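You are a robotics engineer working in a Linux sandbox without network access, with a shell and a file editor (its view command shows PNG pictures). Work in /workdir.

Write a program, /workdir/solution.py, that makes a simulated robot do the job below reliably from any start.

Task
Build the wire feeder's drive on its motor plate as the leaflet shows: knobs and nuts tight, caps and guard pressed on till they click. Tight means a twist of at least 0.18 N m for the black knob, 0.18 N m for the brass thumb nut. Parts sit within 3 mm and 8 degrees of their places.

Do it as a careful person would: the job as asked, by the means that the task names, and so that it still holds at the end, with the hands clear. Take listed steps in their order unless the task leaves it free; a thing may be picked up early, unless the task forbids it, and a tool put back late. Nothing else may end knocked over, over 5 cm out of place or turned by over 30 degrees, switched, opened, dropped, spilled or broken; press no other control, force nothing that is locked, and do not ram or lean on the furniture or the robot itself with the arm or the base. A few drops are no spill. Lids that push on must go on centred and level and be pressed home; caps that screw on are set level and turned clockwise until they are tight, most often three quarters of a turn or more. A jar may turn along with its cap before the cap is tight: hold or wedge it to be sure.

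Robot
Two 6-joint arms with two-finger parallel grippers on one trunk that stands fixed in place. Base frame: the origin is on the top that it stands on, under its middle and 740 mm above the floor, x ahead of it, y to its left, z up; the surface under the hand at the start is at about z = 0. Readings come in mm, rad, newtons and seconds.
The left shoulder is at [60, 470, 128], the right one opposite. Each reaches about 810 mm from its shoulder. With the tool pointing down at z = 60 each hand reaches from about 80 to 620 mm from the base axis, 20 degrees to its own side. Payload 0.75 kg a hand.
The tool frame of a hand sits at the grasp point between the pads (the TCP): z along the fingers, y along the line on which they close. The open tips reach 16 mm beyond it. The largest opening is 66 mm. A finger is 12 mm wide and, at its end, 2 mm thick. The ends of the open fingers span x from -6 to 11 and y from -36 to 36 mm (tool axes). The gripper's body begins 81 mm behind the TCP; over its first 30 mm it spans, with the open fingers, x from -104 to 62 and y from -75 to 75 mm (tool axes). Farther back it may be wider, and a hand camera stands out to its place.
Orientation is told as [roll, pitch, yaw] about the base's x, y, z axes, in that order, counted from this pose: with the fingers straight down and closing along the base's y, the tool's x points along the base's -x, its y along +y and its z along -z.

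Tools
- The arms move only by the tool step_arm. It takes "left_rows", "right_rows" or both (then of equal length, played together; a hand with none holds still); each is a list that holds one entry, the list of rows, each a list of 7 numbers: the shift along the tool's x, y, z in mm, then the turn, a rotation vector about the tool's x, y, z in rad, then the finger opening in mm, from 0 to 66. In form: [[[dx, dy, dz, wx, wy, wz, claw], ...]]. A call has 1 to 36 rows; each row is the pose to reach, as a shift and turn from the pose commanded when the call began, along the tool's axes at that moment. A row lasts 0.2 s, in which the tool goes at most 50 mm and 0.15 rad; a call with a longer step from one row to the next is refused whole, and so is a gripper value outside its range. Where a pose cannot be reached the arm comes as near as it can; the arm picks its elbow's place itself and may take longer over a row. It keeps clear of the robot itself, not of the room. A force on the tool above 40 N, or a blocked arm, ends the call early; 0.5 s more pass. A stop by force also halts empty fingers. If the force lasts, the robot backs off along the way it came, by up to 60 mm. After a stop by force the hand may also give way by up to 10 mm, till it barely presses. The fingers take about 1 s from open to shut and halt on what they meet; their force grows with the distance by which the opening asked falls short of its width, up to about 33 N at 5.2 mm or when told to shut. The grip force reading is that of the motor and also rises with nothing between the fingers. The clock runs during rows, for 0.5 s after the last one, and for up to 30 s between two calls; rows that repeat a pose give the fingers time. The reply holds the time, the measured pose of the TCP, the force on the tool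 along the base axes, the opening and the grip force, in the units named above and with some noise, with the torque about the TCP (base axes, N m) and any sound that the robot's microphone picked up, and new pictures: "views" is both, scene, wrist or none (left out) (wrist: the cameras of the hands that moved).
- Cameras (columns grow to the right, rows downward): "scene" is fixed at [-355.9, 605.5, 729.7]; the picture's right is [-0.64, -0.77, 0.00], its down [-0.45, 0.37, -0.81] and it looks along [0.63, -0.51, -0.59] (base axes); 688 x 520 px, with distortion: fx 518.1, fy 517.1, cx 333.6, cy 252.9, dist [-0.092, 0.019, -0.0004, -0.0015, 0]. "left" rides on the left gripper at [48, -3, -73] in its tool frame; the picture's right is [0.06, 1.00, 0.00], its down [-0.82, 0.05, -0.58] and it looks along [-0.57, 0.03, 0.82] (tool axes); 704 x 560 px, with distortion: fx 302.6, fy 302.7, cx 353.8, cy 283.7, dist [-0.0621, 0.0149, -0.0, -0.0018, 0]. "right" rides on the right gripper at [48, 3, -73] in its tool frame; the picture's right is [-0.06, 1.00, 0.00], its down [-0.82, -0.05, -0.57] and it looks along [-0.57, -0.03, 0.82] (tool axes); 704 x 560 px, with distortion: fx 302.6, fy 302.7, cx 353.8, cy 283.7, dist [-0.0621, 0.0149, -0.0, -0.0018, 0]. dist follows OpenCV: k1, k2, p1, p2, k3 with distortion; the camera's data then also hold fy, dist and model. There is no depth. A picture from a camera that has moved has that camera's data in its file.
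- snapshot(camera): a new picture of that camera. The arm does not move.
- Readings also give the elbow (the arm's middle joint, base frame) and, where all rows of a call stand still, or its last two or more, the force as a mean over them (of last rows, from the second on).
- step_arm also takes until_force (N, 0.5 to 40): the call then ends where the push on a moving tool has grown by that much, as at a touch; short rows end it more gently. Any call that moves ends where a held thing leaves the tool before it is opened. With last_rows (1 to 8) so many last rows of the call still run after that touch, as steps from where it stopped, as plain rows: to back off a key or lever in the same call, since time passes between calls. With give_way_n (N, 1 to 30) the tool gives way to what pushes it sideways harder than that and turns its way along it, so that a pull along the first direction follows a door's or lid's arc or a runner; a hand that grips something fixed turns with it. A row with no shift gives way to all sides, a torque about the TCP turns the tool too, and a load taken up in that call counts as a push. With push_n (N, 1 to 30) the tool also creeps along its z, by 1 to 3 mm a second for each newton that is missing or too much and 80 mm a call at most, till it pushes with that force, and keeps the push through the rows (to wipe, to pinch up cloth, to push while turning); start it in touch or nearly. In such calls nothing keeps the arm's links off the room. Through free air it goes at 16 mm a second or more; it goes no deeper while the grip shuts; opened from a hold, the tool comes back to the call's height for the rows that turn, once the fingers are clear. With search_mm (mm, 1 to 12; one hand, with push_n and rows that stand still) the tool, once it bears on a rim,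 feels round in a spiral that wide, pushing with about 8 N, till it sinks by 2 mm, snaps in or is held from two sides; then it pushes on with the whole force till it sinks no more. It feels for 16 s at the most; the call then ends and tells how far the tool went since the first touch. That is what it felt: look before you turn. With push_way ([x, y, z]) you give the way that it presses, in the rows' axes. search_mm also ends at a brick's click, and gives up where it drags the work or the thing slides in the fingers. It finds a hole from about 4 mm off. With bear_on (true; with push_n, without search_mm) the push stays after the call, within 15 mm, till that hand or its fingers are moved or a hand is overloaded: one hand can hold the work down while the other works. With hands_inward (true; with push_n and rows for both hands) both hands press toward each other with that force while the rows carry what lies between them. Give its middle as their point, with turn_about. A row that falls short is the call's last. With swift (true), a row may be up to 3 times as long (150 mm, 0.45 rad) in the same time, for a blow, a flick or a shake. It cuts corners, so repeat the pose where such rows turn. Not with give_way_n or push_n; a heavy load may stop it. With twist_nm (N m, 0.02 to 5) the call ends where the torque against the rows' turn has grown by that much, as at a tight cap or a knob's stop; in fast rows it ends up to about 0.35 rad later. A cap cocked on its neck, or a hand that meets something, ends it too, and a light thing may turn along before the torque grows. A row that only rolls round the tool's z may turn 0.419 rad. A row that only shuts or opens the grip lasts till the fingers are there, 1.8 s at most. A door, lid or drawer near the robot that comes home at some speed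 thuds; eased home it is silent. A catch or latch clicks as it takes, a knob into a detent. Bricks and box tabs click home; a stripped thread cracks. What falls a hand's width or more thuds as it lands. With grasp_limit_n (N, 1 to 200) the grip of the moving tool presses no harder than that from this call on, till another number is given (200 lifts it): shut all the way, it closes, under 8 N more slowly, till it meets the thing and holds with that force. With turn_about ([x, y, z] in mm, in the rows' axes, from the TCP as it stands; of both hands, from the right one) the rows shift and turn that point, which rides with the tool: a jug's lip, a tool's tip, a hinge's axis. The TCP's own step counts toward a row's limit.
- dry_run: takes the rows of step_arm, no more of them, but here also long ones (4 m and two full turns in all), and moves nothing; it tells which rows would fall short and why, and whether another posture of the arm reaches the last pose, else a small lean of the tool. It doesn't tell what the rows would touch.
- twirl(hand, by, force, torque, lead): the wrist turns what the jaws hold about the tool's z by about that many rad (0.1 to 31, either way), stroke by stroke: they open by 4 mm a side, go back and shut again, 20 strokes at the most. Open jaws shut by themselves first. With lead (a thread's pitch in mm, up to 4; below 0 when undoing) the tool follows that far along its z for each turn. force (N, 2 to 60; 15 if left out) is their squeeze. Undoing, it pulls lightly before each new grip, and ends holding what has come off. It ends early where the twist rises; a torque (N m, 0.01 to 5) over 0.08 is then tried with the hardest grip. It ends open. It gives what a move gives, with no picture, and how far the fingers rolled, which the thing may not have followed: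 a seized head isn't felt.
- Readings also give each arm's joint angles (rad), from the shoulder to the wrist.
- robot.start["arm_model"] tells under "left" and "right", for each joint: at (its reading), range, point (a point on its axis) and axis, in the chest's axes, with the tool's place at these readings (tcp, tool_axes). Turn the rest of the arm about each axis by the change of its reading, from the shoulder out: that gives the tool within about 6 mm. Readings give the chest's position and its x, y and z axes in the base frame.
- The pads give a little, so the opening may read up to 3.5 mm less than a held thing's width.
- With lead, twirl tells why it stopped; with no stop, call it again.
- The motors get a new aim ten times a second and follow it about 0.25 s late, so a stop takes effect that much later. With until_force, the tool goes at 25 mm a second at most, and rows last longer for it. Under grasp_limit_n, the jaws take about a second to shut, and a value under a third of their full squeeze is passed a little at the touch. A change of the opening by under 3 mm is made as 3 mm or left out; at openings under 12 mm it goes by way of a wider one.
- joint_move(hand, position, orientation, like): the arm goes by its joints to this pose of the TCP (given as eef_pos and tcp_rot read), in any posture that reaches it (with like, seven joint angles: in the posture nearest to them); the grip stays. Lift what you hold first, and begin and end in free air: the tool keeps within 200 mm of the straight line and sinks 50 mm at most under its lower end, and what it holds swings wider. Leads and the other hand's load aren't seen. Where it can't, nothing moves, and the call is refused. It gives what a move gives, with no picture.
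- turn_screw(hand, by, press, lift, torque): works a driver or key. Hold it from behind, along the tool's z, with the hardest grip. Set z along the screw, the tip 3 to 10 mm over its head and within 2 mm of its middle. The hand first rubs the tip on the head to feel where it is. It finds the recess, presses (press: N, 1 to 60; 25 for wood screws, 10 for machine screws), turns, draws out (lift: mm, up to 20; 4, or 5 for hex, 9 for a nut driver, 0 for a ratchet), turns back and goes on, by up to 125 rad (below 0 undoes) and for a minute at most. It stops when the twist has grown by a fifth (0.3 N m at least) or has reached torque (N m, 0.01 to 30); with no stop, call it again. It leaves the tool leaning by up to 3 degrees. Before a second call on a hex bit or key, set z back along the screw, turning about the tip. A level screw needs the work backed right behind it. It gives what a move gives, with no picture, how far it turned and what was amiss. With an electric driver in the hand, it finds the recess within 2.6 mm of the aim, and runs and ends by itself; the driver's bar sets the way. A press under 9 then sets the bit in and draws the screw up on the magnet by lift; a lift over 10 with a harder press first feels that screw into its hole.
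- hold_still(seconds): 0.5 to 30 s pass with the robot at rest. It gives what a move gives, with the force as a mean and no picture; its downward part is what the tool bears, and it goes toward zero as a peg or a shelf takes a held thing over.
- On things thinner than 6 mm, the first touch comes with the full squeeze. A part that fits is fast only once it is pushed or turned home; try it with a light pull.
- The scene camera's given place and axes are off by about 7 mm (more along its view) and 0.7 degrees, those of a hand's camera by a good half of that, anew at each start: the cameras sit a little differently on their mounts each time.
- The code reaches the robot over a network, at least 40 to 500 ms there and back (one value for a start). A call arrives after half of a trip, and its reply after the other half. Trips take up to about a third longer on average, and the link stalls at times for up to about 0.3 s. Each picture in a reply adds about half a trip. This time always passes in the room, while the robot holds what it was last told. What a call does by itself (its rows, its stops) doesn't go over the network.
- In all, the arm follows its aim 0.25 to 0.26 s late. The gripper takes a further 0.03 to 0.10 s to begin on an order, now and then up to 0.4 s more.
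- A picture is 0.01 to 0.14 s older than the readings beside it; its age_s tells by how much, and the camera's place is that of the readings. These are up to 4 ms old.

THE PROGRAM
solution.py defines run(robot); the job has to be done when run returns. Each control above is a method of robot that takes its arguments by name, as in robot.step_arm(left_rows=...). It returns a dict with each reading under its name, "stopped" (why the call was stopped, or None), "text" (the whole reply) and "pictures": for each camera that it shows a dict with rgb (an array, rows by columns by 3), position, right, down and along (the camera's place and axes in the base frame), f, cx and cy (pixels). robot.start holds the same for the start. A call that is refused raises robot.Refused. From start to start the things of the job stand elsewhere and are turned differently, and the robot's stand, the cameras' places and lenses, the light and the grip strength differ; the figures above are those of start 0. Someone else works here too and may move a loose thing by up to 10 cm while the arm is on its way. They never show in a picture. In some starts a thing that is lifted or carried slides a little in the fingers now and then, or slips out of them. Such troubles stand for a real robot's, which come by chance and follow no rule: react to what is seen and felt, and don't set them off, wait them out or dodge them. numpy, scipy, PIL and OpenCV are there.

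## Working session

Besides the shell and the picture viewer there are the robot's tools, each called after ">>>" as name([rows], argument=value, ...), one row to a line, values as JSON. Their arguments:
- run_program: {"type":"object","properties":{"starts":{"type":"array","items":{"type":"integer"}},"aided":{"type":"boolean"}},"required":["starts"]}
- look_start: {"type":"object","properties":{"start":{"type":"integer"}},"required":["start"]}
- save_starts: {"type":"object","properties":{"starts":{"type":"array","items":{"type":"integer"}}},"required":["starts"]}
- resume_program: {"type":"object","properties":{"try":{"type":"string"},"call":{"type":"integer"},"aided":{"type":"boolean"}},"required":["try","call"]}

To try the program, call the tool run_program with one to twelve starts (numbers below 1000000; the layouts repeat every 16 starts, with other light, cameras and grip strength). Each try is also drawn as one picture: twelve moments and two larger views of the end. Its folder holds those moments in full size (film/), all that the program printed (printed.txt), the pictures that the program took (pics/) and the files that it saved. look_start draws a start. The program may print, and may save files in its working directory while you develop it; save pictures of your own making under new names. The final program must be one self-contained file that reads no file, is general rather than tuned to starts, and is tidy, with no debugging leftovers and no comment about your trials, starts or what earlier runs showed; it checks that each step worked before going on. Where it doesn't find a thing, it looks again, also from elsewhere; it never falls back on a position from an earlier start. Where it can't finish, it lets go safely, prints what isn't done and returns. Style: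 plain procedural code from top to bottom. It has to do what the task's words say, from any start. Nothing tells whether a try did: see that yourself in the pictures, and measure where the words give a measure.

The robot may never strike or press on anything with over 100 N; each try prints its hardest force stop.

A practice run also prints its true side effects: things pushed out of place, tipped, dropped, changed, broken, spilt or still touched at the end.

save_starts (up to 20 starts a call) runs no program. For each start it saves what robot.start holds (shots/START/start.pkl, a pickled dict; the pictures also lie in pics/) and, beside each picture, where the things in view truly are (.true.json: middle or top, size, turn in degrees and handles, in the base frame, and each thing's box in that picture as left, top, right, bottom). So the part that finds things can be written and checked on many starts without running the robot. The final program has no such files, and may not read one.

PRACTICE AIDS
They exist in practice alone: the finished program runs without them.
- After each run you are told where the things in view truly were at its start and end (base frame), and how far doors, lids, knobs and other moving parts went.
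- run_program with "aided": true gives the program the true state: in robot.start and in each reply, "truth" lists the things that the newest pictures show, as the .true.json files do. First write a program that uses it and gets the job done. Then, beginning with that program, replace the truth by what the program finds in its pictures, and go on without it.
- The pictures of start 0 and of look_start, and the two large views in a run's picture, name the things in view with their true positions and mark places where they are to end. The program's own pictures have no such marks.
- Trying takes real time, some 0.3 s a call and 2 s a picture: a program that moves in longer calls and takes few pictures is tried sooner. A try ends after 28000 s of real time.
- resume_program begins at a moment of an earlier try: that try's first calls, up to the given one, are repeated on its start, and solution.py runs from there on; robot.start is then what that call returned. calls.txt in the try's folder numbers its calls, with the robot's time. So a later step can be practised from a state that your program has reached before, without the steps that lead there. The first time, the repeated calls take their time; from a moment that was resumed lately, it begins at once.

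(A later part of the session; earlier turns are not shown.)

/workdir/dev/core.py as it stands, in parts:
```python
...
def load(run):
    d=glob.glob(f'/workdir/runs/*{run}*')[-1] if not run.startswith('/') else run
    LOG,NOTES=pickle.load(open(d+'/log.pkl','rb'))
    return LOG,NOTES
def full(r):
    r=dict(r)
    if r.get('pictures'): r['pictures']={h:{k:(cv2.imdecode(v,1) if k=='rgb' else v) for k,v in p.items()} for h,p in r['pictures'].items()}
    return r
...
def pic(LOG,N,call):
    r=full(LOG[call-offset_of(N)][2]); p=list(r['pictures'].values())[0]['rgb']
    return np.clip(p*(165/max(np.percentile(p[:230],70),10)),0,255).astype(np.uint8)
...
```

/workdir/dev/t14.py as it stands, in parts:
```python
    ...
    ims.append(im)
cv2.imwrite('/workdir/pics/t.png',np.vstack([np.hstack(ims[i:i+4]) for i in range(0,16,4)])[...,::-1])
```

>>> run_program(starts=[148,149,150,151,152,153,154,155,156,157,158,159])

```text
start 148: the program ran to its end; ended at 1617 s after 644 calls; force stops 0; side effects: none; picture: runs/037_start148/film.png
truly, at the start (base frame, mm): brass pinion middle [231.0, 380.0, 10.0], turned 95.0 degrees; blue inlet guide middle [56.0, 162.0, 14.0], turned -178.0 degrees; black middle guide middle [459.0, -104.0, 14.0], turned 153.0 degrees; brass outlet guide middle [454.0, 77.0, 14.0], turned 132.0 degrees; white gear middle [520.0, 352.0, 11.0], turned -119.0 degrees; yellow drive roll middle [465.0, 219.0, 6.0], turned -139.0 degrees; green pressure arm middle [293.0, 279.0, 16.0], turned 145.0 degrees; silver pressure roll middle [385.0, 366.0, 6.0], turned 96.0 degrees; white gear middle [57.0, -105.0, 11.0], turned -113.0 degrees; yellow drive roll middle [505.0, -295.0, 6.0], turned 105.0 degrees; green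 pressure arm middle [150.0, -275.0, 16.0], turned 42.0 degrees; silver pressure roll middle [443.0, -400.0, 6.0], turned -22.0 degrees; black knob middle [288.0, 193.0, 14.0], turned 70.0 degrees; red cap middle [227.0, 156.0, 7.0], turned -112.0 degrees; brass thumb nut middle [105.0, 216.0, 9.0], turned -82.0 degrees; black knob middle [487.0, -222.0, 14.0], turned -39.0 degrees
truly, at the end (base frame, mm): blue inlet guide middle [275.0, 71.0, 64.0], turned -90.0 degrees; black middle guide middle [275.0, 0.0, 64.0], turned -90.0 degrees; brass outlet guide middle [275.0, -71.0, 64.0], turned 90.0 degrees; white gear middle [257.0, 32.0, 61.0], turned -171.0 degrees; yellow drive roll middle [257.0, 32.0, 66.0], turned 161.0 degrees; green pressure arm middle [301.0, 52.0, 66.0], turned -110.0 degrees; silver pressure roll middle [294.0, 31.0, 66.0], turned -45.0 degrees; white gear middle [256.0, -32.0, 61.0], turned -125.0 degrees; yellow drive roll middle [256.0, -31.0, 66.0], turned -175.0 degrees; green pressure arm middle [302.0, -52.0, 66.0], turned 109.0 degrees; silver pressure roll middle [295.0, -32.0, 66.0], turned 126.0 degrees; black knob middle [256.0, 32.0, 86.0], turned 17.0 degrees; red cap middle [294.0, 32.0, 80.0], turned -80.0 degrees; brass thumb nut middle [309.0, 74.0, 83.0], turned -96.0 degrees; black knob middle [256.0, -32.0, 86.0], turned 9.0 degrees; red cap middle [295.0, -32.0, 80.0], turned -55.0 degrees
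The drive is built.
cpu 156 | [414]   searched 0.1

start 149: the program ran to its end; ended at 2342 s after 842 calls; force stops 0; side effects: none; picture: runs/037_start149/film.png
truly, at the start (base frame, mm): brass pinion middle [297.0, 55.0, 10.0], turned 81.0 degrees; blue inlet guide middle [367.0, 325.0, 14.0], turned 133.0 degrees; black middle guide middle [160.0, -336.0, 14.0], turned -136.0 degrees; white gear middle [326.0, 226.0, 11.0], turned 178.0 degrees; yellow drive roll middle [230.0, 236.0, 6.0], turned -54.0 degrees; green pressure arm middle [51.0, 161.0, 16.0], turned -85.0 degrees; silver pressure roll middle [365.0, 159.0, 6.0], turned 142.0 degrees; white gear middle [480.0, -192.0, 11.0], turned 153.0 degrees; yellow drive roll middle [353.0, -487.0, 6.0], turned 107.0 degrees; green pressure arm middle [255.0, -552.0, 16.0], turned -114.0 degrees; silver pressure roll middle [142.0, -253.0, 6.0], turned -83.0 degrees; black knob middle [477.0, 48.0, 14.0], turned 16.0 degrees; red cap middle [357.0, 87.0, 7.0], turned -61.0 degrees; brass thumb nut middle [588.0, 190.0, 9.0], turned 127.0 degrees; black knob middle [386.0, -37.0, 14.0], turned -13.0 degrees; red cap middle [458.0, 2.0, 7.0], turned 84.0 degrees
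truly, at the end (base frame, mm): blue inlet guide middle [275.0, -29.0, 64.0], turned -90.0 degrees; black middle guide middle [275.0, -100.0, 64.0], turned -90.0 degrees; brass outlet guide middle [275.0, -171.0, 64.0], turned 90.0 degrees; white gear middle [257.0, -132.0, 61.0], turned 128.0 degrees; yellow drive roll middle [257.0, -132.0, 66.0], turned -76.0 degrees; green pressure arm middle [301.0, -48.0, 66.0], turned -110.0 degrees; silver pressure roll middle [294.0, -132.0, 66.0], turned -167.0 degrees; white gear middle [257.0, -68.0, 61.0], turned -178.0 degrees; yellow drive roll middle [257.0, -68.0, 66.0], turned -165.0 degrees; green pressure arm middle [302.0, -152.0, 66.0], turned 109.0 degrees; silver pressure roll middle [294.0, -69.0, 66.0], turned 46.0 degrees; black knob middle [256.0, -132.0, 86.0], turned -35.0 degrees; red cap middle [294.0, -68.0, 80.0], turned -139.0 degrees; brass thumb nut middle [309.0, -174.0, 83.0], turned 21.0 degrees; black knob middle [256.0, -68.0, 86.0], turned -3.0 degrees; red cap middle [294.0, -132.0, 80.0], turned 64.0 degrees
The drive is built.
cpu 308 | [190] not inserted; [190] LOST brass outlet guide [124.34 -22.35 120.33]; [190] search brass outlet guide [124.34 -22.35  10.  ]; [219] search brass outlet guide [ 100.  -180.8   10. ]; [235] LOST brass outlet guide [  99.67 -190.79   83.67]; [235] search brass outlet guide [  99.67 -190.79   10.  ]; [271] search brass outlet guide [98.34 77.99 10.  ]; [541]   searched -0.59; [602] LOST brass thumb nut [122.2  -18.28  42.97]; [602] search brass thumb nut [122.2  -18.28  10.  ]; [721]   searched 2.64; [725]   slid? [-0.2, -0.0, 3.9, 0.1, 0.9, -0.0] 0.75 SLID

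start 150: the program ran to its end; ended at 1871 s after 712 calls; force stops 0; side effects: none; picture: runs/037_start150/film.png
truly, at the start (base frame, mm): brass pinion middle [361.0, 199.0, 10.0], turned -115.0 degrees; blue inlet guide middle [477.0, 221.0, 14.0], turned 11.0 degrees; black middle guide middle [143.0, -148.0, 14.0], turned -131.0 degrees; brass outlet guide middle [523.0, -168.0, 14.0], turned -79.0 degrees; white gear middle [483.0, 335.0, 11.0], turned -115.0 degrees; yellow drive roll middle [171.0, -60.0, 6.0], turned 143.0 degrees; green pressure arm middle [454.0, 155.0, 16.0], turned -157.0 degrees; silver pressure roll middle [386.0, 363.0, 6.0], turned -31.0 degrees; white gear middle [218.0, -361.0, 11.0], turned 132.0 degrees; yellow drive roll middle [459.0, -171.0, 6.0], turned -113.0 degrees; green pressure arm middle [544.0, -253.0, 16.0], turned -83.0 degrees; silver pressure roll middle [351.0, -134.0, 6.0], turned 77.0 degrees; black knob middle [317.0, 356.0, 14.0], turned 141.0 degrees; red cap middle [317.0, 423.0, 7.0], turned -93.0 degrees; brass thumb nut middle [99.0, 349.0, 9.0], turned 97.0 degrees; black knob middle [66.0, -222.0, 14.0], turned -143.0 degrees
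truly, at the end (base frame, mm): brass pinion middle [237.0, 100.0, 60.0], turned 155.0 degrees; blue inlet guide middle [275.0, 171.0, 64.0], turned -90.0 degrees; brass outlet guide middle [275.0, 29.0, 64.0], turned 90.0 degrees; white gear middle [256.0, 132.0, 61.0], turned -157.0 degrees; yellow drive roll middle [257.0, 132.0, 66.0], turned 132.0 degrees; green pressure arm middle [302.0, 152.0, 66.0], turned -109.0 degrees; silver pressure roll middle [295.0, 131.0, 66.0], turned -172.0 degrees; white gear middle [256.0, 68.0, 61.0], turned -149.0 degrees; yellow drive roll middle [256.0, 68.0, 66.0], turned -93.0 degrees; green pressure arm middle [302.0, 48.0, 66.0], turned 109.0 degrees; silver pressure roll middle [294.0, 68.0, 66.0], turned -13.0 degrees; black knob middle [256.0, 132.0, 86.0], turned 105.0 degrees; red cap middle [295.0, 131.0, 80.0], turned -120.0 degrees; brass thumb nut middle [309.0, 174.0, 83.0], turned 108.0 degrees; black knob middle [256.0, 68.0, 86.0], turned -153.0 degrees; red cap middle [295.0, 68.0, 80.0], turned 172.0 degrees
The drive is built.
cpu 208 |

start 151: the program ran to its end; ended at 2071 s after 695 calls; force stops 0; side effects: none; picture: runs/037_start151/film.png
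truly, at the start (base frame, mm): brass pinion middle [180.0, 294.0, 10.0], turned 16.0 degrees; blue inlet guide middle [388.0, 181.0, 14.0], turned 170.0 degrees; black middle guide middle [224.0, -145.0, 14.0], turned 105.0 degrees; brass outlet guide middle [267.0, -306.0, 14.0], turned 104.0 degrees; white gear middle [475.0, 17.0, 11.0], turned 89.0 degrees; yellow drive roll middle [320.0, 283.0, 6.0], turned -66.0 degrees; green pressure arm middle [437.0, 100.0, 16.0], turned -98.0 degrees; silver pressure roll middle [471.0, 174.0, 6.0], turned 67.0 degrees; white gear middle [114.0, -343.0, 11.0], turned -135.0 degrees; yellow drive roll middle [390.0, -369.0, 6.0], turned -94.0 degrees; green pressure arm middle [471.0, -297.0, 16.0], turned -53.0 degrees; silver pressure roll middle [405.0, -80.0, 6.0], turned 148.0 degrees; black knob middle [166.0, 158.0, 14.0], turned 138.0 degrees; red cap middle [510.0, -122.0, 7.0], turned 103.0 degrees; brass thumb nut middle [370.0, 54.0, 9.0], turned 168.0 degrees; black knob middle [98.0, -140.0, 14.0], turned -153.0 degrees
truly, at the end (base frame, mm): blue inlet guide middle [275.0, 71.0, 64.0], turned -90.0 degrees; black middle guide middle [275.0, 0.0, 64.0], turned 90.0 degrees; brass outlet guide middle [275.0, -71.0, 64.0], turned 90.0 degrees; white gear middle [256.0, 32.0, 61.0], turned 75.0 degrees; yellow drive roll middle [257.0, 31.0, 66.0], turned -140.0 degrees; green pressure arm middle [301.0, 52.0, 66.0], turned -110.0 degrees; silver pressure roll middle [294.0, 32.0, 66.0], turned -62.0 degrees; white gear middle [256.0, -32.0, 61.0], turned -111.0 degrees; yellow drive roll middle [256.0, -32.0, 66.0], turned -24.0 degrees; green pressure arm middle [302.0, -52.0, 66.0], turned 109.0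 degrees; silver pressure roll middle [294.0, -32.0, 66.0], turned -101.0 degrees; black knob middle [256.0, 32.0, 86.0], turned 145.0 degrees; red cap middle [294.0, 32.0, 80.0], turned 82.0 degrees; brass thumb nut middle [309.0, 74.0, 83.0], turned -135.0 degrees; black knob middle [256.0, -32.0, 86.0], turned 169.0 degrees; red cap middle [295.0, -32.0, 80.0], turned 131.0 degrees
The drive is built.
cpu 232 | [92]   searched 0.66; [116] LOST white gear [ 139.03 -132.43  114.07]; [116] search white gear [ 139.03 -132.43   10.  ]; [210] not inserted; [210] LOST brass outlet guide [ 268.33 -304.35  114.71]; [210] search brass outlet guide [ 268.33 -304.35   10.  ]; [258] not inserted; [258] LOST yellow drive roll [172.82 238.16 101.12]; [261] search yellow drive roll [172.82 238.16  10.  ]

start 152: the program ran to its end; ended at 4718 s after 1582 calls; force stops 0; side effects: none; picture: runs/037_start152/film.png
truly, at the start (base frame, mm): brass pinion middle [415.0, 358.0, 10.0], turned 76.0 degrees; blue inlet guide middle [492.0, 313.0, 14.0], turned -129.0 degrees; black middle guide middle [458.0, -39.0, 14.0], turned 46.0 degrees; brass outlet guide middle [574.0, -185.0, 14.0], turned 161.0 degrees; white gear middle [397.0, 250.0, 11.0], turned 123.0 degrees; yellow drive roll middle [250.0, 252.0, 6.0], turned 74.0 degrees; green pressure arm middle [348.0, 334.0, 16.0], turned -33.0 degrees; white gear middle [131.0, -301.0, 11.0], turned 75.0 degrees; yellow drive roll middle [147.0, 3.0, 6.0], turned -31.0 degrees; green pressure arm middle [296.0, -128.0, 16.0], turned -93.0 degrees; silver pressure roll middle [368.0, 13.0, 6.0], turned 46.0 degrees; black knob middle [272.0, 375.0, 14.0], turned -172.0 degrees; red cap middle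 [441.0, 177.0, 7.0], turned 48.0 degrees; brass thumb nut middle [326.0, 224.0, 9.0], turned 125.0 degrees; black knob middle [218.0, -208.0, 14.0], turned -179.0 degrees; red cap middle [366.0, -48.0, 7.0], turned -160.0 degrees
truly, at the end (base frame, mm): brass pinion middle [237.0, 100.0, 60.0], turned 42.0 degrees; blue inlet guide middle [275.0, 171.0, 64.0], turned -90.0 degrees; black middle guide middle [275.0, 100.0, 64.0], turned 90.0 degrees; brass outlet guide middle [275.0, 29.0, 64.0], turned 90.0 degrees; white gear middle [257.0, 132.0, 61.0], turned 93.0 degrees; yellow drive roll middle [256.0, 132.0, 66.0], turned 44.0 degrees; green pressure arm middle [302.0, 152.0, 66.0], turned -109.0 degrees; silver pressure roll middle [294.0, 67.0, 66.0], turned 128.0 degrees; white gear middle [256.0, 68.0, 61.0], turned 125.0 degrees; yellow drive roll middle [256.0, 69.0, 66.0], turned -41.0 degrees; green pressure arm middle [301.0, 47.0, 66.0], turned 110.0 degrees; silver pressure roll middle [295.0, 132.0, 66.0], turned 55.0 degrees; black knob middle [256.0, 132.0, 86.0], turned 128.0 degrees; red cap middle [294.0, 131.0, 80.0], turned 57.0 degrees; brass thumb nut middle [309.0, 174.0, 83.0], turned 59.0 degrees; black knob middle [256.0, 68.0, 86.0], turned 139.0 degrees
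Not done: red cap, orange gear guard
cpu 585 | [121] not inserted; [121] LOST brass pinion [396.57 335.77 132.34]; [121] search brass pinion [396.57 335.77  10.  ]; [135] search brass pinion [412.  221.1  10. ]; [423]   slid? [-0.2, -0.1, 0.1, -0.6, -0.0, -3.0] 0.65 SLID; [575] not inserted; [575] LOST silver pressure roll [140.99 177.7  144.49]; [575] search silver pressure roll [140.99 177.7   10.  ]; [662] TEXT ['heard: thud']; [662] not inserted; [662] LOST red cap [143.25  20.38 149.52]; [662] search red cap [143.25  20.38  10.  ]; [690] search red cap [399.44 257.46  10.  ]; [713]   searched 4.85; [724]   searched 4.42; [735]   searched 4.12; [745]   searched 3.86; [750] not inserted; [757] search red cap [141.14  98.82  10.  ]; [782]   searched 5.36; [793]   searched 4.64; [803]   searched 4.58; [815]   searched 4.32; [820] not inserted; [827] search red cap [142.39  80.26  10.  ]; [851]   searched 4.88; [862]   searched 4.54;

start 153: the program ran to its end; ended at 1866 s after 734 calls; force stops 0; side effects: none; picture: runs/037_start153/film.png
truly, at the start (base frame, mm): brass pinion middle [206.0, 281.0, 10.0], turned 69.0 degrees; blue inlet guide middle [40.0, 75.0, 14.0], turned 177.0 degrees; black middle guide middle [331.0, -520.0, 14.0], turned 6.0 degrees; brass outlet guide middle [203.0, -309.0, 14.0], turned 119.0 degrees; white gear middle [389.0, 346.0, 11.0], turned 99.0 degrees; yellow drive roll middle [365.0, 9.0, 6.0], turned 56.0 degrees; green pressure arm middle [347.0, 90.0, 16.0], turned -61.0 degrees; silver pressure roll middle [436.0, -49.0, 6.0], turned 31.0 degrees; white gear middle [135.0, -144.0, 11.0], turned 72.0 degrees; yellow drive roll middle [214.0, -453.0, 6.0], turned -154.0 degrees; green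 pressure arm middle [465.0, -137.0, 16.0], turned 35.0 degrees; silver pressure roll middle [319.0, -379.0, 6.0], turned -63.0 degrees; black knob middle [510.0, 194.0, 14.0], turned -180.0 degrees; red cap middle [198.0, 125.0, 7.0], turned 112.0 degrees; brass thumb nut middle [237.0, 210.0, 9.0], turned -115.0 degrees; black knob middle [405.0, -206.0, 14.0], turned -12.0 degrees
truly, at the end (base frame, mm): blue inlet guide middle [275.0, -29.0, 64.0], turned -90.0 degrees; black middle guide middle [275.0, -100.0, 64.0], turned 90.0 degrees; brass outlet guide middle [275.0, -171.0, 64.0], turned 90.0 degrees; white gear middle [257.0, -132.0, 61.0], turned 13.0 degrees; yellow drive roll middle [256.0, -68.0, 66.0], turned 85.0 degrees; green pressure arm middle [301.0, -48.0, 66.0], turned -110.0 degrees; silver pressure roll middle [294.0, -68.0, 66.0], turned -179.0 degrees; white gear middle [256.0, -68.0, 61.0], turned 61.0 degrees; yellow drive roll middle [257.0, -132.0, 66.0], turned -35.0 degrees; green pressure arm middle [302.0, -153.0, 66.0], turned 109.0 degrees; silver pressure roll middle [295.0, -132.0, 66.0], turned 77.0 degrees; black knob middle [256.0, -132.0, 86.0], turned 94.0 degrees; red cap middle [295.0, -132.0, 80.0], turned 72.0 degrees; brass thumb nut middle [309.0, -26.0, 83.0], turned 176.0 degrees; black knob middle [256.0, -68.0, 86.0], turned 27.0 degrees; red cap middle [294.0, -68.0, 80.0], turned -160.0 degrees
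The drive is built.
cpu 221 | [439] not inserted; [446] search brass thumb nut [141.91   1.26  10.  ]

start 154: the program ran to its end; ended at 1707 s after 664 calls; force stops 0; side effects: none; picture: runs/037_start154/film.png
truly, at the start (base frame, mm): brass pinion middle [274.0, 281.0, 10.0], turned 34.0 degrees; blue inlet guide middle [382.0, 256.0, 14.0], turned -51.0 degrees; black middle guide middle [212.0, -173.0, 14.0], turned -177.0 degrees; brass outlet guide middle [332.0, -63.0, 14.0], turned -82.0 degrees; white gear middle [331.0, 355.0, 11.0], turned -21.0 degrees; yellow drive roll middle [390.0, 511.0, 6.0], turned 63.0 degrees; green pressure arm middle [75.0, 97.0, 16.0], turned 62.0 degrees; silver pressure roll middle [428.0, 162.0, 6.0], turned 21.0 degrees; white gear middle [143.0, -68.0, 11.0], turned 96.0 degrees; yellow drive roll middle [487.0, 69.0, 6.0], turned 35.0 degrees; green pressure arm middle [474.0, -210.0, 16.0], turned 90.0 degrees; silver pressure roll middle [276.0, -363.0, 6.0], turned 66.0 degrees; black knob middle [321.0, 422.0, 14.0], turned 121.0 degrees; red cap middle [398.0, 418.0, 7.0], turned -124.0 degrees; brass thumb nut middle [210.0, 309.0, 9.0], turned 175.0 degrees; black knob middle [263.0, -89.0, 14.0], turned 15.0 degrees
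truly, at the end (base frame, mm): brass pinion middle [238.0, 100.0, 60.0], turned -25.0 degrees; blue inlet guide middle [275.0, 171.0, 64.0], turned -90.0 degrees; black middle guide middle [275.0, 100.0, 64.0], turned -90.0 degrees; brass outlet guide middle [275.0, 29.0, 64.0], turned 90.0 degrees; white gear middle [257.0, 132.0, 61.0], turned -62.0 degrees; yellow drive roll middle [257.0, 132.0, 66.0], turned -37.0 degrees; green pressure arm middle [302.0, 152.0, 66.0], turned -109.0 degrees; silver pressure roll middle [295.0, 131.0, 66.0], turned -101.0 degrees; white gear middle [257.0, 68.0, 61.0], turned 115.0 degrees; yellow drive roll middle [257.0, 68.0, 66.0], turned -6.0 degrees; green pressure arm middle [302.0, 48.0, 66.0], turned 109.0 degrees; silver pressure roll middle [294.0, 68.0, 66.0], turned 6.0 degrees; black knob middle [256.0, 132.0, 86.0], turned 76.0 degrees; red cap middle [295.0, 131.0, 80.0], turned -144.0 degrees; brass thumb nut middle [309.0, 174.0, 83.0], turned 159.0 degrees; black knob middle [256.0, 68.0, 86.0], turned 38.0 degrees
The drive is built.
cpu 192 | [450]   searched -0.98

start 155: the program ran to its end; ended at 1660 s after 642 calls; force stops 0; side effects: none; picture: runs/037_start155/film.png
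truly, at the start (base frame, mm): brass pinion middle [277.0, 297.0, 10.0], turned -17.0 degrees; blue inlet guide middle [306.0, 524.0, 14.0], turned 127.0 degrees; brass outlet guide middle [441.0, -262.0, 14.0], turned 81.0 degrees; white gear middle [213.0, 440.0, 11.0], turned 53.0 degrees; yellow drive roll middle [445.0, 117.0, 6.0], turned 144.0 degrees; green pressure arm middle [492.0, 391.0, 16.0], turned -11.0 degrees; silver pressure roll middle [436.0, 181.0, 6.0], turned -75.0 degrees; white gear middle [385.0, 7.0, 11.0], turned -166.0 degrees; yellow drive roll middle [361.0, -234.0, 6.0], turned -63.0 degrees; green pressure arm middle [259.0, -107.0, 16.0], turned 113.0 degrees; silver pressure roll middle [192.0, -71.0, 6.0], turned 3.0 degrees; black knob middle [360.0, 310.0, 14.0], turned -180.0 degrees; red cap middle [353.0, 461.0, 7.0], turned 2.0 degrees; brass thumb nut middle [136.0, 218.0, 9.0], turned 31.0 degrees; black knob middle [98.0, -150.0, 14.0], turned -103.0 degrees; red cap middle [486.0, 253.0, 7.0], turned 62.0 degrees
truly, at the end (base frame, mm): brass pinion middle [237.0, 100.0, 60.0], turned -78.0 degrees; blue inlet guide middle [275.0, 171.0, 64.0], turned -90.0 degrees; black middle guide middle [275.0, 100.0, 64.0], turned 90.0 degrees; brass outlet guide middle [275.0, 29.0, 64.0], turned 90.0 degrees; white gear middle [257.0, 132.0, 61.0], turned 2.0 degrees; yellow drive roll middle [257.0, 132.0, 66.0], turned 73.0 degrees; green pressure arm middle [302.0, 152.0, 66.0], turned -109.0 degrees; silver pressure roll middle [295.0, 132.0, 66.0], turned 165.0 degrees; white gear middle [256.0, 68.0, 61.0], turned -177.0 degrees; yellow drive roll middle [257.0, 68.0, 66.0], turned -34.0 degrees; green pressure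 arm middle [302.0, 48.0, 66.0], turned 109.0 degrees; silver pressure roll middle [295.0, 69.0, 66.0], turned -119.0 degrees; black knob middle [256.0, 132.0, 86.0], turned 164.0 degrees; red cap middle [295.0, 132.0, 80.0], turned -18.0 degrees; brass thumb nut middle [309.0, 174.0, 83.0], turned 39.0 degrees; black knob middle [256.0, 68.0, 86.0], turned -97.0 degrees
The drive is built.
cpu 191 |

start 156: the program ran to its end; ended at 1744 s after 584 calls; force stops 0; side effects: none; picture: runs/037_start156/film.png
truly, at the start (base frame, mm): brass pinion middle [373.0, 122.0, 10.0], turned -159.0 degrees; blue inlet guide middle [441.0, 109.0, 14.0], turned 63.0 degrees; black middle guide middle [133.0, -214.0, 14.0], turned -117.0 degrees; brass outlet guide middle [270.0, -451.0, 14.0], turned 78.0 degrees; white gear middle [175.0, 357.0, 11.0], turned -75.0 degrees; yellow drive roll middle [304.0, 108.0, 6.0], turned 146.0 degrees; green pressure arm middle [368.0, 230.0, 16.0], turned 98.0 degrees; silver pressure roll middle [61.0, 114.0, 6.0], turned 107.0 degrees; white gear middle [336.0, -214.0, 11.0], turned 73.0 degrees; yellow drive roll middle [311.0, -334.0, 6.0], turned 24.0 degrees; green pressure arm middle [411.0, -24.0, 16.0], turned 123.0 degrees; silver pressure roll middle [219.0, -355.0, 6.0], turned 114.0 degrees; black knob middle [196.0, 234.0, 14.0], turned -178.0 degrees; red cap middle [436.0, 388.0, 7.0], turned 128.0 degrees; brass thumb nut middle [369.0, 41.0, 9.0], turned -79.0 degrees; black knob middle [199.0, -278.0, 14.0], turned -86.0 degrees
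truly, at the end (base frame, mm): brass pinion middle [187.0, -50.0, 60.0], turned 152.0 degrees; blue inlet guide middle [225.0, 21.0, 64.0], turned -90.0 degrees; black middle guide middle [225.0, -50.0, 64.0], turned -90.0 degrees; brass outlet guide middle [225.0, -121.0, 64.0], turned 90.0 degrees; white gear middle [206.0, -18.0, 61.0], turned -75.0 degrees; yellow drive roll middle [207.0, -18.0, 66.0], turned 115.0 degrees; green pressure arm middle [251.0, 2.0, 66.0], turned -110.0 degrees; silver pressure roll middle [244.0, -18.0, 66.0], turned 37.0 degrees; white gear middle [206.0, -82.0, 61.0], turned 103.0 degrees; yellow drive roll middle [207.0, -82.0, 66.0], turned 83.0 degrees; green pressure arm middle [251.0, -102.0, 66.0], turned 110.0 degrees; silver pressure roll middle [244.0, -81.0, 66.0], turned -125.0 degrees; black knob middle [206.0, -18.0, 86.0], turned 158.0 degrees; red cap middle [244.0, -18.0, 80.0], turned 118.0 degrees; brass thumb nut middle [259.0, 24.0, 83.0], turned -105.0 degrees; black knob middle [206.0, -82.0, 86.0], turned -92.0 degrees
The drive is built.
cpu 160 | [417]   searched -0.29

start 157: the program ran to its end; ended at 1821 s after 667 calls; force stops 0; side effects: none; picture: runs/037_start157/film.png
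truly, at the start (base frame, mm): brass pinion middle [241.0, 102.0, 10.0], turned -159.0 degrees; blue inlet guide middle [316.0, 359.0, 14.0], turned 19.0 degrees; black middle guide middle [290.0, -151.0, 14.0], turned -173.0 degrees; brass outlet guide middle [238.0, -516.0, 14.0], turned -162.0 degrees; white gear middle [79.0, 107.0, 11.0], turned 49.0 degrees; yellow drive roll middle [354.0, 136.0, 6.0], turned 68.0 degrees; green pressure arm middle [145.0, 326.0, 16.0], turned 27.0 degrees; silver pressure roll middle [195.0, 192.0, 6.0], turned 84.0 degrees; white gear middle [367.0, -4.0, 11.0], turned -125.0 degrees; yellow drive roll middle [78.0, -339.0, 6.0], turned -146.0 degrees; green pressure arm middle [451.0, -431.0, 16.0], turned 111.0 degrees; silver pressure roll middle [176.0, -304.0, 6.0], turned 101.0 degrees; black knob middle [291.0, 185.0, 14.0], turned -108.0 degrees; red cap middle [0.0, 255.0, 7.0], turned -17.0 degrees; brass thumb nut middle [254.0, 329.0, 9.0], turned -61.0 degrees; black knob middle [205.0, -436.0, 14.0], turned -158.0 degrees
truly, at the end (base frame, mm): brass pinion middle [137.0, -50.0, 60.0], turned 161.0 degrees; blue inlet guide middle [175.0, 21.0, 64.0], turned -90.0 degrees; black middle guide middle [175.0, -50.0, 64.0], turned -90.0 degrees; brass outlet guide middle [175.0, -121.0, 64.0], turned 90.0 degrees; white gear middle [157.0, -18.0, 61.0], turned 59.0 degrees; yellow drive roll middle [157.0, -17.0, 66.0], turned 29.0 degrees; green pressure arm middle [201.0, 2.0, 66.0], turned -110.0 degrees; silver pressure roll middle [194.0, -18.0, 66.0], turned -15.0 degrees; white gear middle [157.0, -82.0, 61.0], turned -102.0 degrees; yellow drive roll middle [157.0, -82.0, 66.0], turned 154.0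 degrees; green pressure arm middle [202.0, -102.0, 66.0], turned 109.0 degrees; silver pressure roll middle [194.0, -82.0, 66.0], turned -148.0 degrees; black knob middle [156.0, -18.0, 86.0], turned -130.0 degrees; red cap middle [194.0, -18.0, 80.0], turned 64.0 degrees; brass thumb nut middle [209.0, 24.0, 83.0], turned -125.0 degrees; black knob middle [156.0, -82.0, 86.0], turned -142.0 degrees
The drive is built.
cpu 194 | [97] search white gear [366.21  -4.23  10.  ]; [486]   searched -0.64

start 158: the program ran to its end; ended at 2968 s after 1051 calls; force stops 0; side effects: none; picture: runs/037_start158/film.png
truly, at the start (base frame, mm): brass pinion middle [383.0, 219.0, 10.0], turned -63.0 degrees; blue inlet guide middle [461.0, 470.0, 14.0], turned 16.0 degrees; black middle guide middle [485.0, 88.0, 14.0], turned -81.0 degrees; brass outlet guide middle [231.0, -79.0, 14.0], turned -139.0 degrees; white gear middle [443.0, 206.0, 11.0], turned 6.0 degrees; yellow drive roll middle [349.0, 286.0, 6.0], turned 57.0 degrees; green pressure arm middle [238.0, 418.0, 16.0], turned 160.0 degrees; silver pressure roll middle [339.0, 377.0, 6.0], turned 4.0 degrees; white gear middle [96.0, -70.0, 11.0], turned 145.0 degrees; yellow drive roll middle [319.0, -114.0, 6.0], turned 16.0 degrees; green pressure arm middle [486.0, -164.0, 16.0], turned 12.0 degrees; silver pressure roll middle [329.0, -347.0, 6.0], turned -145.0 degrees; black knob middle [134.0, 269.0, 14.0], turned 31.0 degrees; red cap middle [360.0, 490.0, 7.0], turned -27.0 degrees; brass thumb nut middle [255.0, 317.0, 9.0], turned -149.0 degrees; black knob middle [118.0, -205.0, 14.0], turned -71.0 degrees
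truly, at the end (base frame, mm): blue inlet guide middle [275.0, 171.0, 64.0], turned -90.0 degrees; black middle guide middle [275.0, 100.0, 64.0], turned -90.0 degrees; brass outlet guide middle [275.0, 29.0, 64.0], turned 90.0 degrees; white gear middle [256.0, 132.0, 61.0], turned -15.0 degrees; yellow drive roll middle [257.0, 68.0, 66.0], turned 14.0 degrees; green pressure arm middle [302.0, 152.0, 66.0], turned -110.0 degrees; silver pressure roll middle [294.0, 131.0, 66.0], turned -136.0 degrees; white gear middle [257.0, 68.0, 61.0], turned 163.0 degrees; yellow drive roll middle [257.0, 131.0, 66.0], turned 35.0 degrees; green pressure arm middle [301.0, 48.0, 66.0], turned 109.0 degrees; silver pressure roll middle [294.0, 68.0, 66.0], turned 153.0 degrees; black knob middle [256.0, 132.0, 86.0], turned 111.0 degrees; red cap middle [294.0, 132.0, 80.0], turned -57.0 degrees; brass thumb nut middle [309.0, 174.0, 83.0], turned -174.0 degrees; black knob middle [256.0, 68.0, 86.0], turned -110.0 degrees; red cap middle [294.0, 68.0, 80.0], turned 75.0 degrees
The drive is built.
cpu 427 | [180] search yellow drive roll [136.   267.78  10.  ]; [193]   above [0. 0. 0.] False; [199]   slid? [-5.7, 0.2, 2.7, 0.1, -13.1, 0.0] 0.19 SLID; [204] search yellow drive roll [141.25 158.12  10.  ]; [214]   above [0. 0. 0.] False; [219]   slid? [1.0, -0.4, -1.6, -0.2, 42.1, 0.1] 0.26 SLID; [224] search yellow drive roll [145.42  94.05  10.  ]; [236]   above [0. 0. 0.] False; [241]   slid? [-2.1, -0.4, 4.0, -0.7, 42.3, 0.2] 0.2 SLID; [295] search yellow drive roll [258.5  126.75  60.  ]; [302] search yellow drive roll [257.01 135.65  60.  ]; [319]   above [0. 0. 0.] False; [329]   slid? [-10.3, 0.3, 3.6, 0.1, -39.7, 0.0] 0.17 SLID; [336] search yellow drive roll [142.79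 158.37  10.  ]; [349]   above [0. 0. 0.] False; [358]   slid? [-4.3, 0.6, 0.6, -0.9, 34.2, 0.3] 0.22 SLID; [362] LOST yellow drive roll [138.79 107.43  19.44]; [362] search yellow drive roll [138.79 107.43  10.  ]; [377]

start 159: the program ran to its end; ended at 1918 s after 670 calls; force stops 0; side effects: none; picture: runs/037_start159/film.png
truly, at the start (base frame, mm): brass pinion middle [367.0, 163.0, 10.0], turned 12.0 degrees; blue inlet guide middle [96.0, 158.0, 14.0], turned 124.0 degrees; black middle guide middle [323.0, -381.0, 14.0], turned 80.0 degrees; brass outlet guide middle [78.0, -321.0, 14.0], turned -178.0 degrees; white gear middle [75.0, -119.0, 11.0], turned 11.0 degrees; yellow drive roll middle [90.0, -54.0, 6.0], turned 11.0 degrees; green pressure arm middle [407.0, -142.0, 16.0], turned 125.0 degrees; silver pressure roll middle [392.0, 63.0, 6.0], turned 65.0 degrees; white gear middle [448.0, -430.0, 11.0], turned 131.0 degrees; yellow drive roll middle [286.0, -282.0, 6.0], turned 140.0 degrees; green pressure arm middle [341.0, -306.0, 16.0], turned 94.0 degrees; silver pressure roll middle [181.0, -457.0, 6.0], turned -59.0 degrees; black knob middle [277.0, 64.0, 14.0], turned 126.0 degrees; red cap middle [267.0, 166.0, 7.0], turned -52.0 degrees; brass thumb nut middle [168.0, 286.0, 9.0], turned -138.0 degrees; black knob middle [334.0, -176.0, 14.0], turned 16.0 degrees
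truly, at the end (base frame, mm): brass pinion middle [188.0, -100.0, 60.0], turned -8.0 degrees; blue inlet guide middle [225.0, -29.0, 64.0], turned -90.0 degrees; black middle guide middle [225.0, -100.0, 64.0], turned 90.0 degrees; brass outlet guide middle [225.0, -171.0, 64.0], turned 90.0 degrees; white gear middle [207.0, -68.0, 61.0], turned -9.0 degrees; yellow drive roll middle [207.0, -68.0, 66.0], turned -11.0 degrees; green pressure arm middle [251.0, -47.0, 66.0], turned -110.0 degrees; silver pressure roll middle [244.0, -68.0, 66.0], turned 144.0 degrees; white gear middle [207.0, -132.0, 61.0], turned -170.0 degrees; yellow drive roll middle [207.0, -131.0, 66.0], turned -171.0 degrees; green pressure arm middle [252.0, -152.0, 66.0], turned 109.0 degrees; silver pressure roll middle [244.0, -131.0, 66.0], turned 93.0 degrees; black knob middle [206.0, -68.0, 86.0], turned 127.0 degrees; red cap middle [245.0, -131.0, 80.0], turned -132.0 degrees; brass thumb nut middle [259.0, -26.0, 83.0], turned -166.0 degrees; black knob middle [206.0, -132.0, 86.0], turned 9.0 degrees
The drive is built.
cpu 239 | [444]   searched -0.36; [525]   slid? [-1.8, 0.1, -0.4, 0.0, -36.5, 0.0] 0.72 SLID; [533] search silver pressure roll [ 278.32 -297.41   10.  ]
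```

```bash
cd /workdir/dev && cat f.sh && V=1 W=220 ./f.sh 037_start152 640 830 | grep -v relax | head -120
```

```text
#!/bin/bash
# f.sh RUN [first] [last]: short log; V=1 keeps the fine lines
awk -F'[][]' -v a=${2:-0} -v b=${3:-99999} '$2>=a && $2<=b' /workdir/runs/$1*/said.txt | grep -v "  plate \[" | grep -v "roll -5" | grep -v "): touch$" | grep -v "since the first touch" | grep -v "stops so far" | grep -v "  peak" | { if [ -z "$V" ]; then grep -v "] *width" | grep -Ev "^\[[0-9]+\] +(held|offset|roll|lined|down|examine|at grip|slid\?.*[0-9] *$|TRUTH)"; else cat; fi; } | sed -E 's/  +/ /g; s/\[ /[/g; s/STOPPED step_arm stopped in row [0-9]+/STOP/; s/[()]//g; s/(\.[0-9])[0-9]/\1/g' | cut -c1-${W:-110}
[641] pick red cap right [366.6 -50.6 5.9] [[367.4, -46.6, 6.3], 1.0]
[645] at grip [-0.8 1.1 -1.0] 0.7
[646] width 18.4 18
[649] held [0.1, 0.0, 0.2, -0.0, -0.1, -0.0] 0.9 0.7
[649] put_down right [120. 20. 0. 0. 0. 0.5] 0.0 0.0
[651] down [3.8 0.3 4.8] [0.4, -1.0, 0.0]
[654] direct left 0.9 0.4
[657] pick red cap left [123.7 20.2 7. ] [[123.2, 16.5, 7.0], 0.8]
[660] at grip [-1.5 -0.3 -0.8] 0.6
[661] width 18.3 18
[662] STOP left hand: the held thing left the tool
[662] TEXT ['heard: thud']
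[662] not inserted
[662] LOST red cap [143.2 20.3 149.5]
[662] search red cap [143.2 20.3 10. ]
[669] stray red cap [130.0 25.2 8.4] [89, 0.8, 1.4, 89, 0.8, 1.4, 93, 0.7, 1.4]
[669] rescue red cap -3.1 'left', [0. , 0. , 6.5], 18, 0.3
[674] above [-4.8 0.0 0.3] True
[678] at grip [0.9 0.2 -3.2] 0.6
[681] at grip [1.4 -1.8 -0.9] 0.7
[682] width 17.8 18
[685] held [0.5, 0.0, -0.1, -0.0, -0.3, 0.0] 0.8 0.7
[685] put_down left [402.9 259.3 3.9 -0.6 0.1 3.0] 0.4 0.7
[687] down [-0.5 -2.5 9.6 ] [-1.4, 1.2, -0.4]
[690] search red cap [399.4 257.4 10. ]
[697] stray red cap [400.5 256.3 7.6] [2, 0.8, 1.5, 1, 0.8, 1.5, 174, 0.6, 1.3]
[697] direct left 0.9 0.4
[699] pick red cap left [400.5 256.3 7.6] [[401.4, 255.6, 6.9], 0.7]
[702] at grip [-0.1 -0.0 0.5] 0.6
[703] width 18.6 18
[706] held [-0.0, 0.1, 0.5, 0.0, 0.1, -0.0] 0.7 0.6
[706] offset [1.2 2.3 14.5 0.1 -0.1 -0.0]
[709] lined [0. 0.4 14.6]
[710] down [-0.9 1.5 9.3 ] [-1.4, 2.0, -0.9]
[713] searched 4.8
[716] felt [0.1 -1.5 7.6] [0.6, -2.5, 0.8]
[717] held [-0.1, 0.0, 0.2, 0.0, 0.3, -0.0] 0.8 0.6
[717] offset [0.1 -1.3 7.5 -0.3 -0.7 0.8]
[719] held [-0.1, 0.0, 0.2, 0.0, 0.2, -0.0] 0.7 0.6
[719] offset [0.5 -3.3 28.7 -1.3 -0.9 0.9]
[721] lined [0.2 0.5 14.6]
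[722] down [0.3 1.0 7.5] [-0.8, 1.1, -0.2]
[724] searched 4.4
[727] felt [-2.6 3.2 8.2] [0.1, 0.9, -1.1]
[728] held [0.0, -0.0, -0.0, 0.0, 0.3, 0.0] 0.8 0.6
[728] offset [-1.9 3.0 8.1 -0.5 -0.5 0.9]
[730] held [-0.1, 0.0, 0.1, 0.0, 0.2, -0.0] 0.8 0.6
[730] offset [-0.9 -0.5 31.9 -2.1 -0.5 0.8]
[732] lined [0.2 0.0 15.9]
[733] down [-0.9 1.9 7.1] [-0.6, 2.2, -0.4]
[735] searched 4.1
[738] felt [-3.0 4.1 6.8] [1.6, -0.4, 0.0]
[739] held [0.0, -0.0, -0.1, 0.0, 0.5, 0.0] 0.7 0.6
[739] offset [-2.2 4.2 7.1 -0.2 -0.1 0.8]
[741] held [-0.1, 0.0, -0.0, 0.0, 0.2, -0.0] 0.8 0.6
[741] offset [-1.0 2.0 29.9 -1.6 0. 0.7]
[742] lined [0.0 0.1 13.7]
[743] down [-1.0 2.2 7.7] [-2.2, 2.8, -0.6]
[745] searched 3.8
[748] felt [-2.7 3.5 6.7] [1.2, -0.4, -1.2]
[749] held [0.1, 0.0, -0.1, 0.0, 0.5, -0.0] 0.7 0.6
[749] offset [-2.3 3.9 7.0 0.2 0.2 0.3 ]
[750] not inserted
[752] held [0.2, 0.0, -0.4, 0.0, 0.5, -0.0] 0.8 0.6
[752] put_down left [140. 100. 0. 0. 0. -0.5] 0.0 0.0
[754] down [1.0 -1.1 5.2] [-0.2, -0.2, 1.5]
[757] search red cap [141.1 98.8 10. ]
[764] stray red cap [140.1 101.4 7.3] [1, 0.9, 1.6, 1, 0.9, 1.6, 2, 0.9, 1.5]
[764] direct left 0.9 0.4
[766] pick red cap left [140.1 101.4 7.3] [[140.2, 101.0, 7.0], 0.9]
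[769] at grip [0.7 -0.5 -1.5] 0.7
[770] width 18.4 18
[773] held [-0.2, 0.0, 0.3, 0.0, -0.0, 0.0] 0.7 0.7
[773] offset [0.1 -1.2 15.2 0.1 0.1 -0.1]
[779] lined [0.0 -0.5 14.0]
[780] down [-0.5 0.1 8.2] [-0.5, 1.0, -0.5]
[782] searched 5.3
[785] felt [-0.6 -2.5 8.4] [1.4, -2.6, -0.9]
[786] held [-0.1, 0.0, 0.1, 0.0, 0.0, 0.0] 0.7 0.7
[786] offset [2.0 1.1 8.4 0.9 0.4 0.8]
[788] held [-0.2, -0.0, 0.3, 0.0, 0.0, -0.0] 0.6 0.7
[788] offset [2.4 3.8 31.8 2.4 -0.4 0.4]
[790] lined [0.2 0.5 14.0]
[791] down [0.2 -0.2 7.4] [-0.6, 1.1, -0.3]
[793] searched 4.6
[796] felt [-0.5 -1.2 7.6] [-0.2, 0.0, 0.7]
[797] held [-0.1, 0.0, 0.0, 0.0, 0.4, 0.0] 0.7 0.7
[797] offset [1.4 0.4 7.9 0.7 0.2 0.7]
[799] held [-0.0, -0.0, 0.1, 0.0, 0.2, -0.0] 0.6 0.7
[799] offset [2.4 3.0 31.5 2. -0.7 0.7]
[800] lined [0.2 -0.3 13.0]
[801] down [0.1 0.7 7.2] [-1.1, 0.8, -0.8]
[803] searched 4.5
[806] felt [1.4 -1.5 7.6] [-0.6, 1.6, -0.3]
[807] held [-0.0, 0.0, -0.0, 0.0, 0.2, 0.0] 0.7 0.7
[807] offset [0.3 1.9 7.7 0.3 0.2 1.1]
[809] held [-0.0, -0.0, 0.1, 0.0, 0.3, -0.0] 0.7 0.7
[809] offset [1.7 3.8 29.2 1.3 -0.6 1.3]
[812] lined [-0.5 -0.1 14.6]
[813] down [-1.9 1.4 8.9 ] [-1.2, 2.4, -1.4]
[815] searched 4.3
[818] felt [-4.0 2.8 7.6] [-0.3, -0.1, -1.2]
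[819] held [-0.2, -0.0, 0.2, 0.0, 0.1, -0.0] 0.8 0.7
[819] offset [-0.2 -4.4 7.3 0.3 -0.0 1.3]
[820] not inserted
[822] held [0.3, 0.0, -0.2, 0.0, 0.5, 0.0] 0.8 0.7
[822] put_down left [140. 80. 0. 0. 0. 3.1] 0.0 0.0
[824] down [2.4 0.2 5.1] [-0.8, -0.5, -0.6]
[827] search red cap [142.3 80.2 10. ]
```

View /workdir/runs/037_start152/film.png

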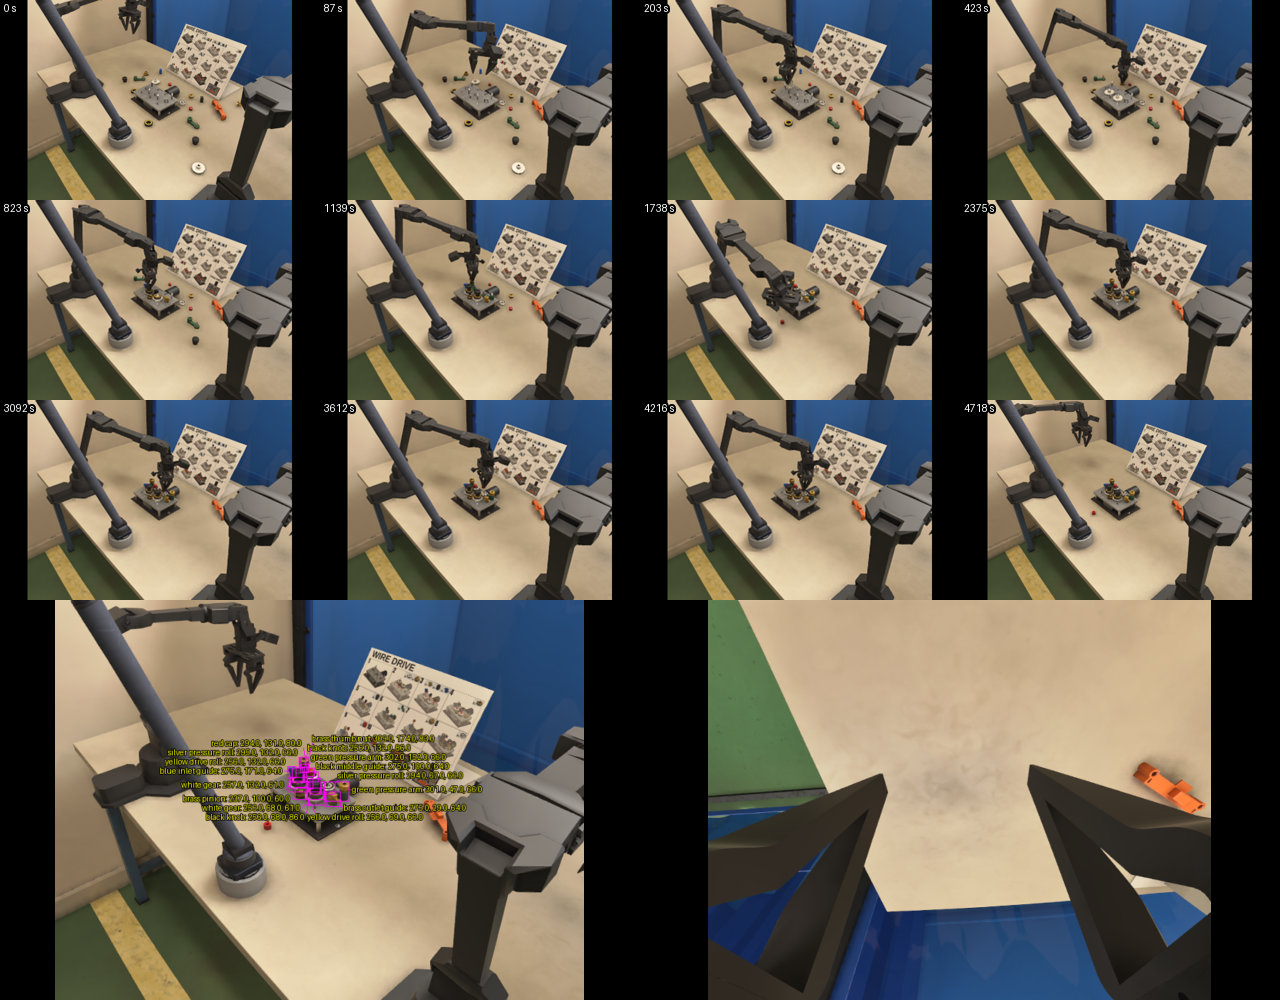

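```bash
cd /workdir/dev && cat mont.py | head -30 && cat > v1.py <<'EOF'
from core import *
LOG,N=load('037_start152')
ims=[]
for c in [657,660,*range(663,670),674,678,685,*range(691,698),699,702,706,717,*range(758,765)]:
    r=LOG[c][2]
    if not r.get('pictures'): continue
    p=pic(LOG,N,c); q=p.astype(int)
    m=((q[...,0]>1.8*q[...,1])&(q[...,0]>1.8*q[...,2])&(q[...,0]>60)&(q[...,1]<1.6*q[...,2]+15)).astype(np.uint8)
    n,lab,st,ce=cv2.connectedComponentsWithStats(m)
    if n<2: continue
    i=1+st[1:,4].argmax(); x,y=ce[i].astype(int); h=int(max(st[i,2],st[i,3])*0.8+8)
    im=cv2.resize(np.pad(p,((h,h),(h,h),(0,0)))[y:y+2*h,x:x+2*h],(240,240),interpolation=cv2.INTER_CUBIC)
    cv2.putText(im,str(c),(3,14),0,0.5,(255,255,0),1); ims.append(im)
while len(ims)%5: ims.append(ims[0]*0)
from PIL import Image
Image.fromarray(np.vstack([np.hstack(ims[i:i+5]) for i in range(0,len(ims),5)])).save('/workdir/pics/t.png')
EOF
python3 v1.py
```

```text
import numpy as np, cv2
from PIL import Image
def mont(imgs, cols, out, labels=None):
    h=max(i.shape[0] for i in imgs); w=max(i.shape[1] for i in imgs)
    rows=(len(imgs)+cols-1)//cols
    M=np.zeros((rows*h,cols*w,3),np.uint8)
    for k,i in enumerate(imgs):
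        if i.ndim==2: i=np.dstack([i]*3)
        i=np.ascontiguousarray(i).astype(np.uint8)
        if labels is not None:
            i=i.copy(); cv2.putText(i,str(labels[k]),(3,14),0,0.45,(0,0,0),3); cv2.putText(i,str(labels[k]),(3,14),0,0.45,(255,255,0),1)
        M[(k//cols)*h:(k//cols)*h+i.shape[0],(k%cols)*w:(k%cols)*w+i.shape[1]]=i
    Image.fromarray(M).save(out)
def up(i,s): return cv2.resize(i,None,fx=s,fy=s,interpolation=cv2.INTER_CUBIC)
```

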